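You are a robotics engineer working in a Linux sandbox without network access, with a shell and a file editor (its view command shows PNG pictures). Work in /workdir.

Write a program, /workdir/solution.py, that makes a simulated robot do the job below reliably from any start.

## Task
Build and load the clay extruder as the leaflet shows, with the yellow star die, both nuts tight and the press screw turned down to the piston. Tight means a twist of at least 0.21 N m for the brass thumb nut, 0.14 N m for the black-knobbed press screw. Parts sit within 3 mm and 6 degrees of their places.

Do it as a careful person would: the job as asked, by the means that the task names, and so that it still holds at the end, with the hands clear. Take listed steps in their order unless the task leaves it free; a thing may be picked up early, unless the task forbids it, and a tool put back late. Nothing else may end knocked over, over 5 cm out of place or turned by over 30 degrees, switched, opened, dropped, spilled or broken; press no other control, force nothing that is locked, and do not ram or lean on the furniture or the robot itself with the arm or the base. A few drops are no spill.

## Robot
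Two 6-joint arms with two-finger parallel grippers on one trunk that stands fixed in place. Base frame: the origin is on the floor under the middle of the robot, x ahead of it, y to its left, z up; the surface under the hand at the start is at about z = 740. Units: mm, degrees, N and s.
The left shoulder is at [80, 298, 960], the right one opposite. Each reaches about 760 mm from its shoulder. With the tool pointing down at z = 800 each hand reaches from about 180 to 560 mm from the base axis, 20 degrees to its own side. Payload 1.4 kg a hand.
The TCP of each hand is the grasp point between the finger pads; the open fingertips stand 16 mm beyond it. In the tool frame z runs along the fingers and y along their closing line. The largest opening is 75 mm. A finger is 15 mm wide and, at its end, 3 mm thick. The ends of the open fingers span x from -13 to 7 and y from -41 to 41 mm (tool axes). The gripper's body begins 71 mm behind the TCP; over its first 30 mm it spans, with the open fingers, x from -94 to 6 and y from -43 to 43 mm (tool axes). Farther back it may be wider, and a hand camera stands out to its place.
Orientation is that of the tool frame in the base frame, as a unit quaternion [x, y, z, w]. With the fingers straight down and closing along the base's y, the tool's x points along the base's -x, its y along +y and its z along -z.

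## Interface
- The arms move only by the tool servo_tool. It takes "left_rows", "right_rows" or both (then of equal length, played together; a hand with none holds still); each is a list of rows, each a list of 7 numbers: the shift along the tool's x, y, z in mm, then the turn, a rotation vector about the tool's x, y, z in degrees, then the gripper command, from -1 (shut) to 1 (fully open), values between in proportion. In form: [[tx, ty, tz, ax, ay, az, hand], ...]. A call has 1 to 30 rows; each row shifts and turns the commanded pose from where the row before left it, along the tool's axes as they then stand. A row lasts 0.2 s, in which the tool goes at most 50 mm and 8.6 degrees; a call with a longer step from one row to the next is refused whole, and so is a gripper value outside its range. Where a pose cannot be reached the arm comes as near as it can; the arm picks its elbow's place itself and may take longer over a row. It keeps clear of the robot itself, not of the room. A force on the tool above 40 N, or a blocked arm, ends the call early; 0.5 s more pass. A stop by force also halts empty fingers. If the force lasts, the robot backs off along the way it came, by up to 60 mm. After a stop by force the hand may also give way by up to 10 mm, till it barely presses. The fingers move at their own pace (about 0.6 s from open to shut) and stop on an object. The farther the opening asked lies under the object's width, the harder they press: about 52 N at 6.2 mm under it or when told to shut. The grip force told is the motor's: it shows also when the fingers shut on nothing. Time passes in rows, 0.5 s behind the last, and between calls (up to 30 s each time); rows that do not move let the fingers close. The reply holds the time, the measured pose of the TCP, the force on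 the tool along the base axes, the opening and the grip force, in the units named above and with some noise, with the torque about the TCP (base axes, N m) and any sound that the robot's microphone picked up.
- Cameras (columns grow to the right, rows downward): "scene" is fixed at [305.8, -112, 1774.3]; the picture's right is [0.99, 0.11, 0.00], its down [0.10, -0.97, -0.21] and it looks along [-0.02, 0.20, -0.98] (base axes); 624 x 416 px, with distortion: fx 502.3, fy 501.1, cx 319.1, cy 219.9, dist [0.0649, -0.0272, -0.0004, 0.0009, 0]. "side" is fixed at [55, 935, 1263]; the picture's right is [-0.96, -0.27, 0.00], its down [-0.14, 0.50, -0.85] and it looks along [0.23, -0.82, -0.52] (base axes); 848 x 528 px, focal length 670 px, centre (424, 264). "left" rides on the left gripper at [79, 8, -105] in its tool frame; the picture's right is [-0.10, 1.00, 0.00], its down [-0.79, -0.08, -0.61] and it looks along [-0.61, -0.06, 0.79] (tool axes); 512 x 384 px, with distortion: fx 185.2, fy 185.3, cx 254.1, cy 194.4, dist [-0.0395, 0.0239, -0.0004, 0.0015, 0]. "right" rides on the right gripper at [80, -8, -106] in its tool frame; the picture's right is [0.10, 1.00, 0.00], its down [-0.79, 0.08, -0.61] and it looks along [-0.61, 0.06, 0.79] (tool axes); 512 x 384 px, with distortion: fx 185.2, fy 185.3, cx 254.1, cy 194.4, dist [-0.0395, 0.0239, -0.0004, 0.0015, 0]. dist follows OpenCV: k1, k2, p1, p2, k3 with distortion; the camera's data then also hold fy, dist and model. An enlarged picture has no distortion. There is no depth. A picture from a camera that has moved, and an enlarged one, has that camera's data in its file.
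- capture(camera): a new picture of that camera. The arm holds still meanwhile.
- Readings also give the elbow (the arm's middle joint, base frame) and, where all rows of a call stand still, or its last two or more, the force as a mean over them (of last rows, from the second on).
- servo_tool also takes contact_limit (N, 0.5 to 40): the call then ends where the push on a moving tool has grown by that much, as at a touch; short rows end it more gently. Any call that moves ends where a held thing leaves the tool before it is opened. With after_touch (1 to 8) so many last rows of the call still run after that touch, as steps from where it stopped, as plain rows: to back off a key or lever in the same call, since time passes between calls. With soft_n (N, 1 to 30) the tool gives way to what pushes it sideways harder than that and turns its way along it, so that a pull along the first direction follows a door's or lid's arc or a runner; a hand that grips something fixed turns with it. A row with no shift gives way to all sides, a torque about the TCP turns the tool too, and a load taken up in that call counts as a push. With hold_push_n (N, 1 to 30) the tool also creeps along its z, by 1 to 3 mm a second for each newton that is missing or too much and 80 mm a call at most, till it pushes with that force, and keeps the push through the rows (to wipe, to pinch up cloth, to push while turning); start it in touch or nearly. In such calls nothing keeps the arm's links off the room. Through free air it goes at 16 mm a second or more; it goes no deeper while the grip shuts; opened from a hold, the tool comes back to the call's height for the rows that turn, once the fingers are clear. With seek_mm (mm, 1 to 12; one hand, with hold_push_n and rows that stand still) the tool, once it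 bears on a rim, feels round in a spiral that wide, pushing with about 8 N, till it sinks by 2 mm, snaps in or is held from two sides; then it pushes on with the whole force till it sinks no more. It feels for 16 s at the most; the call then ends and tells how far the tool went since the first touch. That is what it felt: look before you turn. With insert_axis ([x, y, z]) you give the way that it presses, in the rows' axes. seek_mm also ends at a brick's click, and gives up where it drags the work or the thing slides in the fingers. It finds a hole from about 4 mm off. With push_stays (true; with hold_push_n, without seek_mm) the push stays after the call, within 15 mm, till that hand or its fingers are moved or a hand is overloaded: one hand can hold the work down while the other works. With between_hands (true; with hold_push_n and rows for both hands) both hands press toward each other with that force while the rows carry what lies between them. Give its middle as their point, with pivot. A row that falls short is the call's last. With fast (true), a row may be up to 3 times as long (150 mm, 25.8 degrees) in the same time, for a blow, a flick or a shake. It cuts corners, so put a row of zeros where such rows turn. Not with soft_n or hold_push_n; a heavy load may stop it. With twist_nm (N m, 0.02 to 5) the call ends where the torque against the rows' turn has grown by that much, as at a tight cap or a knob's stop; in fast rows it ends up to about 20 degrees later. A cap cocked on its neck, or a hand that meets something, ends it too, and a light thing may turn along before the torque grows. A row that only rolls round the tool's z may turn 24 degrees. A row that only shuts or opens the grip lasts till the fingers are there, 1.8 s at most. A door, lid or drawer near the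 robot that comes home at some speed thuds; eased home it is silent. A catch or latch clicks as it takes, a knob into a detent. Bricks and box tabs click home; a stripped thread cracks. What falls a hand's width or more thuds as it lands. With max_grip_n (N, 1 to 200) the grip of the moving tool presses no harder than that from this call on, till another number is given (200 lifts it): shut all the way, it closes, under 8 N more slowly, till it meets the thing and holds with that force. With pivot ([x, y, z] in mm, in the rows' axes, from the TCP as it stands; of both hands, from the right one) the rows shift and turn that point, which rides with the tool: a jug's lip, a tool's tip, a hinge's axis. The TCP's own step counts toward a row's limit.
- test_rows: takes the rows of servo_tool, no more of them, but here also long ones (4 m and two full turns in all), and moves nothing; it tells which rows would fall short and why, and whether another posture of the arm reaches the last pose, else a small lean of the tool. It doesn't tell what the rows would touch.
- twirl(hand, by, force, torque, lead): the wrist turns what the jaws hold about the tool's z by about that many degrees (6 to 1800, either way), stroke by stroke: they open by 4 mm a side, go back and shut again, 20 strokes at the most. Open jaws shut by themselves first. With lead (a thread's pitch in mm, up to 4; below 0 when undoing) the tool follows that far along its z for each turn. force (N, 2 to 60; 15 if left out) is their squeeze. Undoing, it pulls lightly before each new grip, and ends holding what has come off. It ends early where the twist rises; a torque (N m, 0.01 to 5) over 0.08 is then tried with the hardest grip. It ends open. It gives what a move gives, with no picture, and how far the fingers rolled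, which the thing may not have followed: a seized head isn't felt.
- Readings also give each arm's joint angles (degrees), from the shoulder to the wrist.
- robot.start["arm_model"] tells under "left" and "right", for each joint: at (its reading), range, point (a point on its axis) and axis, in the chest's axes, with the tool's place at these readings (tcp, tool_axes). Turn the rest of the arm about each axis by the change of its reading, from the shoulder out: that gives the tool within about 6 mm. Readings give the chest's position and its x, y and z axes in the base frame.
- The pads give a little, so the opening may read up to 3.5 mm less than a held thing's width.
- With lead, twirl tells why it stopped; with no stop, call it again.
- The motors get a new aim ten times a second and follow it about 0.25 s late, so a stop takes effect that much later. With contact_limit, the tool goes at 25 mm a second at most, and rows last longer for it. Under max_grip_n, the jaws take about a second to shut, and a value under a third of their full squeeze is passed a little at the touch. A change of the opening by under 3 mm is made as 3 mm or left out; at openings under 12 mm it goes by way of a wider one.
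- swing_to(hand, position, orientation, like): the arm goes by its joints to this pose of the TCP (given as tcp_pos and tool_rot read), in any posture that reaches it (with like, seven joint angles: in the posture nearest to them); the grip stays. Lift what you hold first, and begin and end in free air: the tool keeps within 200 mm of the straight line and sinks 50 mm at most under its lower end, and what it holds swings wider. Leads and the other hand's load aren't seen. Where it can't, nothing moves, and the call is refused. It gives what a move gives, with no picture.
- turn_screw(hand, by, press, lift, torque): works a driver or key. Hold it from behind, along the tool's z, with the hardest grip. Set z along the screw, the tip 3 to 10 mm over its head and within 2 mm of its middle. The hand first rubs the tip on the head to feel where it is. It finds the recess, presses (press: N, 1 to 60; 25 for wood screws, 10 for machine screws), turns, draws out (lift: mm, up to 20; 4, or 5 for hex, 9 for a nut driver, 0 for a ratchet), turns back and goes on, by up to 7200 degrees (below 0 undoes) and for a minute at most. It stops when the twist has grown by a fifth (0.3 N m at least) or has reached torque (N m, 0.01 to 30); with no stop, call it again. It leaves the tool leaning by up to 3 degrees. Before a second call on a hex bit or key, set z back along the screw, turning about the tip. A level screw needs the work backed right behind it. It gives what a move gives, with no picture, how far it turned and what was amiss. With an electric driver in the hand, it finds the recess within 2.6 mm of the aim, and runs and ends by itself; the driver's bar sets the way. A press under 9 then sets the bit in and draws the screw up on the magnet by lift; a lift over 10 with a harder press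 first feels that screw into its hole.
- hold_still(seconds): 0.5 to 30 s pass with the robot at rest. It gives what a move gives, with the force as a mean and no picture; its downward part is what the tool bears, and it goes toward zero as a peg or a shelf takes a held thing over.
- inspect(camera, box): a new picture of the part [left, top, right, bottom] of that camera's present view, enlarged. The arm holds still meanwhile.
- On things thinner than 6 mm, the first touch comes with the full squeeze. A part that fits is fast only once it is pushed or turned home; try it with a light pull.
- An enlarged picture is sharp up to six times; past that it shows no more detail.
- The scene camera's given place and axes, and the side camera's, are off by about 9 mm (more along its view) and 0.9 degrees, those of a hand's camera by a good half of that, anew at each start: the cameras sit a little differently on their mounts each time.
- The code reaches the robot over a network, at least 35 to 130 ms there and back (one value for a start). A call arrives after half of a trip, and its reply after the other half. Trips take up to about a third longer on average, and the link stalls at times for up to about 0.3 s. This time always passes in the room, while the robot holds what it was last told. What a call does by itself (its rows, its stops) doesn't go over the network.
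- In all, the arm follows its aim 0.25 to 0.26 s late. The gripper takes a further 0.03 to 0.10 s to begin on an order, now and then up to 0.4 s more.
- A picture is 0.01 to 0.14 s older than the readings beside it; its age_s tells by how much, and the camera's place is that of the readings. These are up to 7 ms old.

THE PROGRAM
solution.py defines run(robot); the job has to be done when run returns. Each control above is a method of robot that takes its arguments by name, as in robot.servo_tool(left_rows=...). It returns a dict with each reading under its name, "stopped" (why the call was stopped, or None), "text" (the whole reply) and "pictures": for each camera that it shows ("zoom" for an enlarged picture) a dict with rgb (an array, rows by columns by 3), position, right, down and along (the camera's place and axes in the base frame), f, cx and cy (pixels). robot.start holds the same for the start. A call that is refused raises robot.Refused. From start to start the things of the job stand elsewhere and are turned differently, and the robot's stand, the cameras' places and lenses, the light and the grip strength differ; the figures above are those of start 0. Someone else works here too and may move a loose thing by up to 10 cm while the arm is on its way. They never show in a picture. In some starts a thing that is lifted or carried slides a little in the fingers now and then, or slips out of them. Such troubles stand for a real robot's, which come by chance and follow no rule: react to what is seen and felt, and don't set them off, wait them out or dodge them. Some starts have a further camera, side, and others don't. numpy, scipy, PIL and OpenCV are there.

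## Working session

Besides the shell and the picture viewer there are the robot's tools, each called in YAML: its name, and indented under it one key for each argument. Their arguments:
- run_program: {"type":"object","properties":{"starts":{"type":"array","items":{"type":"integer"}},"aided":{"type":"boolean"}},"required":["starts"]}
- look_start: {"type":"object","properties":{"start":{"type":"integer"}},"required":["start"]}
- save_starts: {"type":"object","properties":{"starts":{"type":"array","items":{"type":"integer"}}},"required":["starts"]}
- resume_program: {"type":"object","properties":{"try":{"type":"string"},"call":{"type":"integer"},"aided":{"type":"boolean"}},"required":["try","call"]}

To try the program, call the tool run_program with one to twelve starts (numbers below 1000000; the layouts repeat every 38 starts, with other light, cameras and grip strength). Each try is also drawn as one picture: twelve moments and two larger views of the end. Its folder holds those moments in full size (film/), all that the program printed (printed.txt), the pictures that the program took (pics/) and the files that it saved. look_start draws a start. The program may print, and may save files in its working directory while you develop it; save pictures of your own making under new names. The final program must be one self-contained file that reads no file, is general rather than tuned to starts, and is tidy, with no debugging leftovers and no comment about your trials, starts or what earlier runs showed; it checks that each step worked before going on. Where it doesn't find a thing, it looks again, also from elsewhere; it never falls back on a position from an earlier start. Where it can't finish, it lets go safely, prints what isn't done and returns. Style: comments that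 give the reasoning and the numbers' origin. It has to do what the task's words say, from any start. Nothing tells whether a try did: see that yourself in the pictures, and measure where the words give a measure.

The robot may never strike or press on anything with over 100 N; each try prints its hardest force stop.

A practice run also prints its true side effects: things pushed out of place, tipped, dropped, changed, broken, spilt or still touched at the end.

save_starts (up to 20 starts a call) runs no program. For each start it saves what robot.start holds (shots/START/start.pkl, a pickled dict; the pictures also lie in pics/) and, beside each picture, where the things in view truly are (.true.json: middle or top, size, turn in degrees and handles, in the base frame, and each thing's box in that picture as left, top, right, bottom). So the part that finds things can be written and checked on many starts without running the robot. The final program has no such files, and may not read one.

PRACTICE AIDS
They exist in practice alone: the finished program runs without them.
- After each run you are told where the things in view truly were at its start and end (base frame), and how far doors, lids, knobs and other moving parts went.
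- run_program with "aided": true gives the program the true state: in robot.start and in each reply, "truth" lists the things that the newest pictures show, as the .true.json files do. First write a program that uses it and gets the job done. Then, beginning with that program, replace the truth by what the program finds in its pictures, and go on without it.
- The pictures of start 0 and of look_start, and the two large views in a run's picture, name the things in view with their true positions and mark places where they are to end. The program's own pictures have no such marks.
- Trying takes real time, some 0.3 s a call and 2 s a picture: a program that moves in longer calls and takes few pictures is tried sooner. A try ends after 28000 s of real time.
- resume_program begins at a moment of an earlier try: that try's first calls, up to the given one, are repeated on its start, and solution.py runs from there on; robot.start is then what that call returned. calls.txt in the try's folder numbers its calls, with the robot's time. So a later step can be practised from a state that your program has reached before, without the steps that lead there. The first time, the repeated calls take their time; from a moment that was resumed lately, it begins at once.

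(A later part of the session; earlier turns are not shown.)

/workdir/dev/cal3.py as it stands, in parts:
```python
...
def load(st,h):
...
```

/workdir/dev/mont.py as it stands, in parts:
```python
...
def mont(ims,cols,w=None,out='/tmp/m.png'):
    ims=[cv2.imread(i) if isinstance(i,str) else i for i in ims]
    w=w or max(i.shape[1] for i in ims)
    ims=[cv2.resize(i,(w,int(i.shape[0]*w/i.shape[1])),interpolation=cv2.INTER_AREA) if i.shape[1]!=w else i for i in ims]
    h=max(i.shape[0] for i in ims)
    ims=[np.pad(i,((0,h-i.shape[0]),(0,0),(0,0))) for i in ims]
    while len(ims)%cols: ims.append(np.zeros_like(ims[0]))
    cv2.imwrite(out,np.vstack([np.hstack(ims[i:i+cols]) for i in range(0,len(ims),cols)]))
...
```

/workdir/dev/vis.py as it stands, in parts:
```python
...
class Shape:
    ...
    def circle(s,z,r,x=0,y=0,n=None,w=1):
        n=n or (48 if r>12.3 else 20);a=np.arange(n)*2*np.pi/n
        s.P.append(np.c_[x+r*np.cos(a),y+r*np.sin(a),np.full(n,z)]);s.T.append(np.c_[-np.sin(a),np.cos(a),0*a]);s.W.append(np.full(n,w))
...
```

```bash
cd /workdir; d=$(ls -d runs/* | tail -1); cat > dev/plot.py <<'E'
import cv2,numpy as np
def plot(series,w=950,h=260,title='',ylim=None):
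    im=np.full((h,w,3),255,np.uint8);lo,hi=ylim or (min(np.min(s) for s in series),max(np.max(s) for s in series));n=max(len(s) for s in series)
    for s,c in zip(series,[(200,0,0),(0,0,220),(0,150,0),(0,150,200),(150,0,150),(0,0,0)]):
        P=np.c_[np.arange(len(s))*(w-10)/n+5,h-10-(np.array(s)-lo)/(hi-lo+1e-9)*(h-20)].astype(np.int32);cv2.polylines(im,[P],False,c,1,cv2.LINE_AA)
        for p in P:cv2.circle(im,tuple(p),1,c,-1)
    cv2.putText(im,f'{title} {lo:.2f}..{hi:.2f}',(5,15),0,.5,(0,0,0));return im
E
python3 - <<E
import sys;sys.path.insert(0,'dev')
from plot import *;from mont import mont;import pickle
L=pickle.load(open('$d/log.pkl','rb'))
c=np.array([l[1] for l in L]);q=np.array([l[2] for l in L])
mont([plot([c[:,j],q[:,j]],title=f'j{j+1}') for j in range(6)],2)
E
```

```text
(no output)
```

View /tmp/m.png

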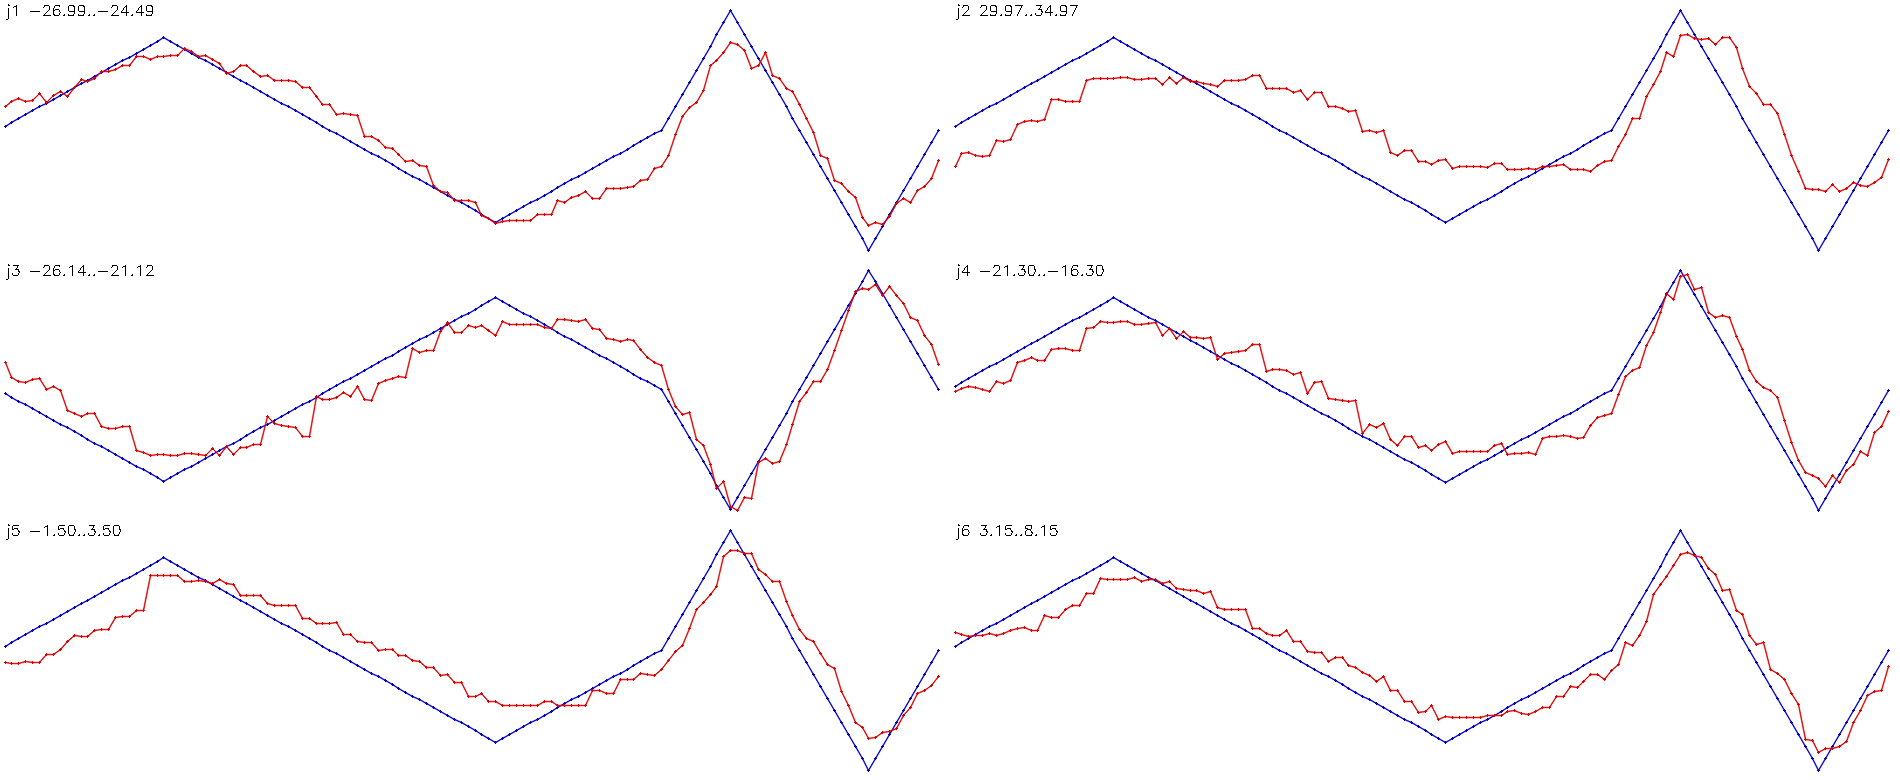

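```bash
cd /workdir && ls -la . dev runs shots | head -120
```

```text
.:
total 40
drwxr-xr-x  7 agent agent 4096 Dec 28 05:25 .
drwxr-xr-x 22 root  root  4096 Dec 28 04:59 ..
drwxr-xr-x  3 agent agent 4096 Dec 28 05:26 dev
drwxr-xr-x  2 agent agent 4096 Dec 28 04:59 pics
drwxr-xr-x 11 agent agent 4096 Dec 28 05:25 runs
drwxr-xr-x 22 agent agent 4096 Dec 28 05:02 shots
-rw-r--r--  1 agent agent  786 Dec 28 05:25 solution.py
drwxr-xr-x  3 agent agent 4096 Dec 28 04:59 start0
-rw-r--r--  1 agent agent  580 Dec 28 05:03 tl.py

dev:
total 80
drwxr-xr-x 3 agent agent 4096 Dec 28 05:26 .
drwxr-xr-x 7 agent agent 4096 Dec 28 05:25 ..
drwxr-xr-x 2 agent agent 4096 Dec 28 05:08 __pycache__
-rw-r--r-- 1 agent agent 1942 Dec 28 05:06 base0.py
-rw-r--r-- 1 agent agent 1432 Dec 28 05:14 cal1.py
-rw-r--r-- 1 agent agent  590 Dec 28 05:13 cal2.py
-rw-r--r-- 1 agent agent 1201 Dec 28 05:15 cal3.py
-rw-r--r-- 1 agent agent 2238 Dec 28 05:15 cal4.py
-rw-r--r-- 1 agent agent 2171 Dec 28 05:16 cal5.py
-rw-r--r-- 1 agent agent  604 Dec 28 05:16 cal6.py
-rw-r--r-- 1 agent agent 1327 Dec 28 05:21 dims.py
-rw-r--r-- 1 agent agent  804 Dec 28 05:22 grip1.py
-rw-r--r-- 1 agent agent 1838 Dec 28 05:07 kin.py
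-rw-r--r-- 1 agent agent  638 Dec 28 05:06 mont.py
-rw-r--r-- 1 agent agent 4095 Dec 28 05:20 parts0.py
-rw-r--r-- 1 agent agent 1573 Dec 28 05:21 parts1.py
-rw-r--r-- 1 agent agent  863 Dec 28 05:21 parts2.py
-rw-r--r-- 1 agent agent  588 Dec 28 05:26 plot.py
-rw-r--r-- 1 agent agent 8179 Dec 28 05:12 vis.py

runs:
total 44
drwxr-xr-x 11 agent agent 4096 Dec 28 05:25 .
drwxr-xr-x  7 agent agent 4096 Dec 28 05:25 ..
drwxr-xr-x  4 agent agent 4096 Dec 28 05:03 002_start0
drwxr-xr-x  4 agent agent 4096 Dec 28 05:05 003_start0
drwxr-xr-x  4 agent agent 4096 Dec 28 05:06 004_start0
drwxr-xr-x  4 agent agent 4096 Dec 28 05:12 005_start0
drwxr-xr-x  4 agent agent 4096 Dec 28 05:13 005_start12
drwxr-xr-x  4 agent agent 4096 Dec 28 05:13 005_start4
drwxr-xr-x  4 agent agent 4096 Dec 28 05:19 006_start0
drwxr-xr-x  4 agent agent 4096 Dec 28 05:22 007_start0
drwxr-xr-x  4 agent agent 4096 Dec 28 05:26 008_start4

shots:
total 88
drwxr-xr-x 22 agent agent 4096 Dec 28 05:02 .
drwxr-xr-x  7 agent agent 4096 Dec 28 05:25 ..
drwxr-xr-x  3 agent agent 4096 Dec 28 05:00 0
drwxr-xr-x  3 agent agent 4096 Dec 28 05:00 1
drwxr-xr-x  3 agent agent 4096 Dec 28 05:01 10
drwxr-xr-x  3 agent agent 4096 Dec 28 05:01 11
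drwxr-xr-x  3 agent agent 4096 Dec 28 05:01 12
drwxr-xr-x  3 agent agent 4096 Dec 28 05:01 13
drwxr-xr-x  3 agent agent 4096 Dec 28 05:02 14
drwxr-xr-x  3 agent agent 4096 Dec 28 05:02 15
drwxr-xr-x  3 agent agent 4096 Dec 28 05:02 16
drwxr-xr-x  3 agent agent 4096 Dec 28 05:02 17
drwxr-xr-x  3 agent agent 4096 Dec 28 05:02 18
drwxr-xr-x  3 agent agent 4096 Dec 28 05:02 19
drwxr-xr-x  3 agent agent 4096 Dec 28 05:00 2
drwxr-xr-x  3 agent agent 4096 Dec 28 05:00 3
drwxr-xr-x  3 agent agent 4096 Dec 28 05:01 4
drwxr-xr-x  3 agent agent 4096 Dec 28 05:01 5
drwxr-xr-x  3 agent agent 4096 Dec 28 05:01 6
drwxr-xr-x  3 agent agent 4096 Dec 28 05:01 7
drwxr-xr-x  3 agent agent 4096 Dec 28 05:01 8
drwxr-xr-x  3 agent agent 4096 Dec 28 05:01 9
```

```bash
cd /workdir/dev && cat kin.py vis.py base0.py
```

```text
import numpy as np
from scipy.spatial.transform import Rotation as Rot
def rv(v): return Rot.from_rotvec(np.radians(v)).as_matrix()
def Rx(a):
    c,s=np.cos(np.radians(a)),np.sin(np.radians(a));return np.array([[1,0,0],[0,c,-s],[0,s,c]])
def Ry(a):
    c,s=np.cos(np.radians(a)),np.sin(np.radians(a));return np.array([[c,0,s],[0,1,0],[-s,0,c]])
def Rz(a):
    c,s=np.cos(np.radians(a)),np.sin(np.radians(a));return np.array([[c,-s,0],[s,c,0],[0,0,1]])
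DOWN=np.diag([-1.,1,-1])
BASE={'left':np.array([60.,300,960]),'right':np.array([60.,-300,960])}
LO=np.array([-140,-88,-88,-178,-88,-118.]);HI=np.array([140,118,85,-2,88,118.])
def angles(h,j):
    s=1 if h=='left' else -1
    return np.array([-s*j[0],j[1],j[3]-90,j[4]-90,s*(j[5]-90),s*j[6]])
def fk(h,q,full=False):
    R=Rz(q[0]);p=BASE[h]+R@[20,0,0];P=[BASE[h],p];A=[np.array([0,0,1.]),R[:,1],R[:,1],R[:,1]]
    R=R@Ry(q[1]);p=p+R@[0,0,264];P.append(p)
    R=R@Ry(q[2]);p=p+R@[245,0,60];P.append(p)
    R=R@Ry(q[3]);p=p+R@[0,0,-74];P+=[p,p];A.append(R[:,0])
    R=R@Rx(q[4]);A.append(R[:,2]);R=R@Rz(q[5]);p=p+R@[-44,0,-166.3]
    return (p,R@DOWN,np.array(P),np.array(A)) if full else (p,R@DOWN)
def ik(h,p,R):
    G=R@DOWN;w=p-G@[-44,0,-166.3]-BASE[h]
    q1=np.degrees(np.arctan2(w[1],w[0]));G=Rz(-q1)@G
    pitch=np.degrees(np.arctan2(G[0,2],G[2,2]));q5=-np.degrees(np.arcsin(np.clip(G[1,2],-1,1)));q6=np.degrees(np.arctan2(G[1,0],G[1,1]))
    x=np.hypot(w[0],w[1])-20+74*np.sin(np.radians(pitch));z=w[2]+74*np.cos(np.radians(pitch))
    l2=np.hypot(245,60);c=(x*x+z*z-264**2-l2**2)/(2*264*l2)
    if abs(c)>1:return None
    e=np.arccos(c);q2=np.degrees(np.arctan2(x,z)-np.arctan2(l2*np.sin(e),264+l2*c));q3=np.degrees(e-np.arctan2(245,60))
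    return np.array([q1,q2,q3,pitch-q2-q3,q5,q6])
def ok(q,m=3): return q is not None and (q>LO+m).all() and (q<HI-m).all() and q[2]>-62
import numpy as np, cv2
from scipy.spatial.transform import Rotation as Rot
def frame(R=None,p=(0,0,0)):
    T=np.eye(4);T[:3,3]=p
    if R is not None:T[:3,:3]=R
    return T
def inv(T): return frame(T[:3,:3].T,-T[:3,:3].T@T[:3,3])
def apply(T,P): return np.asarray(P,float)@T[:3,:3].T+T[:3,3]
def twist(x): return frame(Rot.from_rotvec(x[3:],degrees=True).as_matrix(),x[:3])
def untwist(T): return np.r_[T[:3,3],Rot.from_matrix(T[:3,:3]).as_rotvec(degrees=True)]
class View:
    def __init__(s,pic):
        s.rgb=np.asarray(pic['rgb'])[...,:3];s.h,s.w=s.rgb.shape[:2]
        s.f=np.array([pic['f'],pic.get('fy',pic['f'])]);s.c=np.array([pic['cx'],pic['cy']])+PIX
        s.dist=np.array(pic['dist'],float) if 'dist' in pic else None
        R=np.array([pic['right'],pic['down'],pic['along']]).T
        s.read=frame(Rot.from_matrix(R).as_matrix(),pic['position'])
        s.tone=np.sqrt(cv2.GaussianBlur(s.rgb.astype(np.float32),(0,0),.8)+10)
    def project(s,P):
        z=np.maximum(P[...,2:],1);u=P[...,:2]/z
        if s.dist is not None:
            k1,k2,p1,p2,k3=s.dist;x,y=u[...,0],u[...,1];r=np.minimum(x*x+y*y,4);k=1+r*(k1+r*(k2+r*k3))
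            u=np.stack([x*k+2*p1*x*y+p2*(r+2*x*x),y*k+p1*(r+2*y*y)+2*p2*x*y],-1)
        return u*s.f+s.c
    def inside(s,u,m=2): return (u[...,0]>m)&(u[...,0]<s.w-1-m)&(u[...,1]>m)&(u[...,1]<s.h-1-m)
    def sample(s,im,u):
        sh=u.shape[:-1];u=u.reshape(sh[0],-1,2).astype(np.float32)
        return cv2.remap(im,u[...,0],u[...,1],cv2.INTER_LINEAR,borderMode=cv2.BORDER_REPLICATE).reshape(*sh,-1)
PIX=-.5
def span(prim,o,d):
    with np.errstate(divide='ignore',invalid='ignore'):
        if prim[0]=='box':
            a,b=(prim[1]-o)/d,(prim[2]-o)/d
            return np.minimum(a,b).max(1),np.maximum(a,b).min(1)
        _,x,y,z0,z1,r=prim
        q=o[:,:2]-[x,y];e=d[:,:2];A=(e*e).sum(1)+1e-12;B=(q*e).sum(1);D=np.sqrt(np.maximum(B*B-A*((q*q).sum(1)-r*r),0))
        a,b=(z0-o[:,2])/d[:,2],(z1-o[:,2])/d[:,2]
        return np.maximum((-B-D)/A,np.minimum(a,b)),np.minimum((-B+D)/A,np.maximum(a,b))
class Shape:
    def __init__(s): s.solids=[];s.P=[];s.T=[];s.walls=[];s.W=[]
    def line(s,a,b,n=None,w=1):
        a,b=np.array(a,float),np.array(b,float);L=np.linalg.norm(b-a);n=n or int(np.clip(L/4,3,40))
        s.P.append(a+np.outer((np.arange(n)+.5)/n,b-a));s.T.append(np.tile((b-a)/L,(n,1)));s.W.append(np.full(n,w))
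    def circle(s,z,r,x=0,y=0,n=None,w=1):
        n=n or (48 if r>12.3 else 20);a=np.arange(n)*2*np.pi/n
        s.P.append(np.c_[x+r*np.cos(a),y+r*np.sin(a),np.full(n,z)]);s.T.append(np.c_[-np.sin(a),np.cos(a),0*a]);s.W.append(np.full(n,w))
    def rect(s,z,hx,hy,x=0,y=0,n=None,w=1):
        c=[(x+hx*i,y+hy*j,z) for i,j in((1,1),(-1,1),(-1,-1),(1,-1))]
        for k in range(4):s.line(c[k],c[k-1],n,w)
    def wall(s,z0,z1,r,x=0,y=0,n=6,w=1): s.walls.append((x,y,z0,z1,r,n,w))
    def solid(s,outer,*holes): s.solids.append((outer,holes))
    def edges(s,eye):
        P,T,W=list(s.P),list(s.T),list(s.W)
        for x,y,z0,z1,r,n,w in s.walls:
            d=eye[:2]-[x,y];a=np.arctan2(d[1],d[0]);b=np.arccos(min(r/np.hypot(*d),1));z=z0+(z1-z0)*(np.arange(n)+.5)/n
            for t in(a+b,a-b):
                P.append(np.c_[np.full(n,x+r*np.cos(t)),np.full(n,y+r*np.sin(t)),z]);T.append(np.tile([0,0,1.],(n,1)));W.append(np.full(n,w*(b>.5)))
        return np.vstack(P),np.vstack(T),np.concatenate(W)
    def hides(s,P,eye,graze=1.5):
        d=eye-P;L=np.linalg.norm(d,axis=1);d=d/L[:,None];out=np.zeros(len(P))
        for outer,holes in s.solids:
            a,b=span(outer,P,d);a=np.maximum(a,0);b=np.minimum(b,L);t=np.maximum(b-a,0)
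            for h in holes:
                c,e=span(h,P,d);t-=np.maximum(np.minimum(e,b)-np.maximum(c,a),0)
            out+=t
        return out>graze
def box(hx,hy,z0,z1,x=0,y=0): return('box',np.array([x-hx,y-hy,z0]),np.array([x+hx,y+hy,z1]))
def cyl(r,z0,z1,x=0,y=0): return('cyl',x,y,z0,z1,r)
def visible(view,C,group,others=()):
    """C: camera from body. group: [(shape,T in body)]; others: [(shape, camera from shape)]"""
    eye=inv(C)[:3,3];P,T,W=[],[],[]
    for sh,M in group:
        p,t,w=sh.edges(apply(inv(M),eye));P.append(apply(M,p));T.append(t@M[:3,:3].T);W.append(w)
    P,T,W=np.vstack(P),np.vstack(T),np.concatenate(W);Pc=apply(C,P)
    keep=(W>0)&(Pc[:,2]>20)&view.inside(view.project(Pc))
    for sh,M in [(sh,C@M) for sh,M in group]+list(others):
        I=inv(M);keep[keep]=~sh.hides(apply(I,Pc[keep]),I[:3,3])
    return P,T,W,keep
def profile(view,C,P,T,reach,step):
    Pc=apply(C,P);u=view.project(Pc);t=view.project(apply(C,P+.1*T))-u;t/=np.linalg.norm(t,axis=1)[:,None]+1e-12
    n=np.c_[-t[:,1],t[:,0]];s=np.arange(-reach-step,reach+step*1.5,step)
    g=u[:,None,None]+s[None,:,None,None]*n[:,None,None]+np.array([-1.5,0,1.5])[None,None,:,None]*step*t[:,None,None]
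    I=view.sample(view.tone,g).mean(2)
    G=np.linalg.norm(I[:,2:]-I[:,:-2],axis=2)
    return u,n,s[1:-1],G
def jac(view,C,P,u,n):
    J=[((view.project(apply(C@twist(e*.01),P))-u)*n).sum(1)/.01 for e in np.eye(6)]
    return np.array(J).T
def peaks(s,G):
    m=(G[:,1:-1]>=G[:,:-2])&(G[:,1:-1]>G[:,2:]);den=G[:,:-2]-2*G[:,1:-1]+G[:,2:]
    off=np.where(m,.5*(G[:,:-2]-G[:,2:])/np.minimum(den,-1e-6),0)
    g=G[:,1:-1];return s[1:-1]+off*(s[1]-s[0]),m*g*g/(g*g+1.)
def refine(view,C0,group,sig,others=(),start=None,scales=(4,2.5,1.5,1,1),ret=False):
    C=C0 if start is None else start;I0=np.diag(1/np.square(sig)) if np.ndim(sig)==1 else np.linalg.inv(sig)
    for sc in scales:
        P,T,W,keep=visible(view,C,group,others);P,T,W=P[keep],T[keep],W[keep]
        if len(P)<6:return C0,np.linalg.inv(I0),0,0
        u,n,s,G=profile(view,C,P,T,int(3*sc+2),1.);J=jac(view,C,P,u,n);pos,q=peaks(s,G)
        x0=untwist(inv(C0)@C);x=np.zeros(6)
        for it in range(4):
            r=pos-(J@x)[:,None];k=q*np.exp(-.5*(r/sc)**2);tot=k.sum(1)
            w=W*tot/(tot+.25);m=(k*r).sum(1)/(tot+1e-9)
            H=J.T@(J*w[:,None])/(2*sc)**2+I0
            x+=np.linalg.solve(H,J.T@(w*m)/(2*sc)**2-I0@(x0+x))
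        C=C@twist(x)
    score=(W*k.max(1)).sum()/W.sum()
    if ret:return C,np.linalg.inv(H),score,(keep,u+n*(m+J@x)[:,None],n,w)
    return C,np.linalg.inv(H),score,len(P)
def oriented(view,blur):
    im=cv2.GaussianBlur(view.tone,(0,0),max(blur*.5,.5));gx=cv2.Sobel(im,cv2.CV_32F,1,0)/4;gy=cv2.Sobel(im,cv2.CV_32F,0,1)/4
    out=[]
    for a in np.arange(8)*np.pi/8:
        g=np.square(gx*np.float32(np.cos(a))+gy*np.float32(np.sin(a))).sum(2);c=np.square(gx*np.float32(np.sin(a))-gy*np.float32(np.cos(a))).sum(2)
        g=np.maximum(g-c,0);out.append(cv2.GaussianBlur(g/(g+c+1/blur),(0,0),blur*.7))
    return np.array(out)
def rate(view,maps,Cs,P,T,W):
    Pc=P@Cs[:,:3,:3].transpose(0,2,1)+Cs[:,None,:3,3];u=view.project(Pc);t=view.project(Pc+.1*T@Cs[:,:3,:3].transpose(0,2,1))-u
    o=np.round(np.arctan2(t[...,0],-t[...,1])*8/np.pi).astype(int)%8;ins=view.inside(u)
    u=np.clip(np.round(u).astype(int),0,[view.w-1,view.h-1])
    return (np.where(ins,maps[o,u[...,1],u[...,0]],.1)*W).sum(1)/W.sum()
def twists(X):
    T=np.tile(np.eye(4),(len(X),1,1));T[:,:3,:3]=Rot.from_rotvec(X[:,3:],degrees=True).as_matrix();T[:,:3,3]=X[:,:3];return T
def search(view,C0,group,sig,others=(),N=1500):
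    rng=np.random.default_rng(0);cov=np.diag(np.square(sig)) if np.ndim(sig)==1 else sig;L=np.linalg.cholesky(cov)
    P,T,W,keep=visible(view,C0,group,others);i=np.flatnonzero(keep)
    if len(i)<6:return [C0]
    i=rng.permutation(i)[:140];P,T,W=P[i],T[i],W[i]
    Z=rng.normal(size=(N,6));Z[0]=0
    for blur,spread in((5,.3),(3,.15),(2,.07),(2,0)):
        sc=rate(view,oriented(view,blur),C0@twists(Z@L.T),P,T,W)-.002*(Z*Z).sum(1)
        top=Z[np.argsort(-sc)[:30]]
        Z=np.vstack([top,np.repeat(top,N//60,0)+spread*rng.normal(size=(30*(N//60),6))])
    return [C0@twist(L@top[0])]
def draw(view,C,group,others=(),im=None,col=(0,255,0),k=2):
    if im is None: im=cv2.resize(view.rgb[...,::-1],None,fx=k,fy=k,interpolation=cv2.INTER_CUBIC)
    P,T,W,keep=visible(view,C,group,others)
    for u in view.project(apply(C,P[keep])): cv2.circle(im,tuple(np.round(((u+.5)*k-.5)*8).astype(int)),8,col,-1,cv2.LINE_AA,3)
    return im
import numpy as np, cv2, pickle, os, time
from scipy.spatial.transform import Rotation as Rot
np.set_printoptions(precision=2,suppress=True,linewidth=200)
DOWN=np.diag([-1.,1,-1])
def rv(v): return Rot.from_rotvec(np.radians(v)).as_matrix()
def tool(yaw=0,tilt=0):
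    # tilt>0: fingers lean away from the camera side
    return rv([0,0,yaw])@DOWN@rv([0,-tilt,0])
def pose(r,h): return np.array(r[h+'_tcp_pos'],float),Rot.from_quat(r[h+'_tool_rot']).as_matrix()
def rows(p0,R0,p1,R1,g,step=30,ang=6):
    w=Rot.from_matrix(R0.T@R1).as_rotvec(degrees=True)
    n=int(max(1,np.ceil(np.linalg.norm(p1-p0)/step),np.ceil(np.linalg.norm(w)/ang)))
    out=[];R=R0
    for i in range(n):
        out.append([*map(float,R.T@(p1-p0)/n),*map(float,w/n),g]);R=R@rv(w/n)
    return out
class Arm:
    def __init__(s,robot,h):
        s.robot=robot;s.h=h;s.r=robot.start;s.p,s.R=pose(s.r,h);s.g=1;s.log=[]
    def go(s,p,R,g=None,**k):
        if g is not None:s.g=g
        p=np.array(p,float)
        rr=rows(s.p,s.R,p,R,s.g)
        while rr:
            s.r=s.robot.servo_tool(**{s.h+'_rows':rr[:30]},**k);rr=rr[30:]
            if s.r['stopped']:print('STOP',s.r['stopped']);break
        s.p,s.R=p,R
        return s.r
    def shot(s,box=None,tag='',cam=None):
        r=s.robot.capture(camera=cam or s.h) if box is None else s.robot.inspect(camera=cam or s.h,box=[int(b) for b in box])
        pic=list(r['pictures'].values())[0]
        s.log.append(dict(tag=tag,h=s.h,pic=pic,r={k:v for k,v in s.r.items() if k!='pictures'},r2={k:v for k,v in r.items() if k!='pictures'},cmd=(s.p,s.R)))
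        return pic
def proj(pic,P):
    d=np.asarray(P,float)-pic['position'];z=d@pic['along']
    return np.array([pic['cx']+pic['f']*(d@pic['right'])/z,pic['cy']+pic['f']*(d@pic['down'])/z]),z
def boxat(pic,P,size):
    c,z=proj(pic,P);w=pic['f']*size/z/2;H,W=pic['rgb'].shape[:2];h=w*H/W
    return [max(0,c[0]-w),max(0,c[1]-h),min(W,c[0]+w),min(H,c[1]+h)]
```

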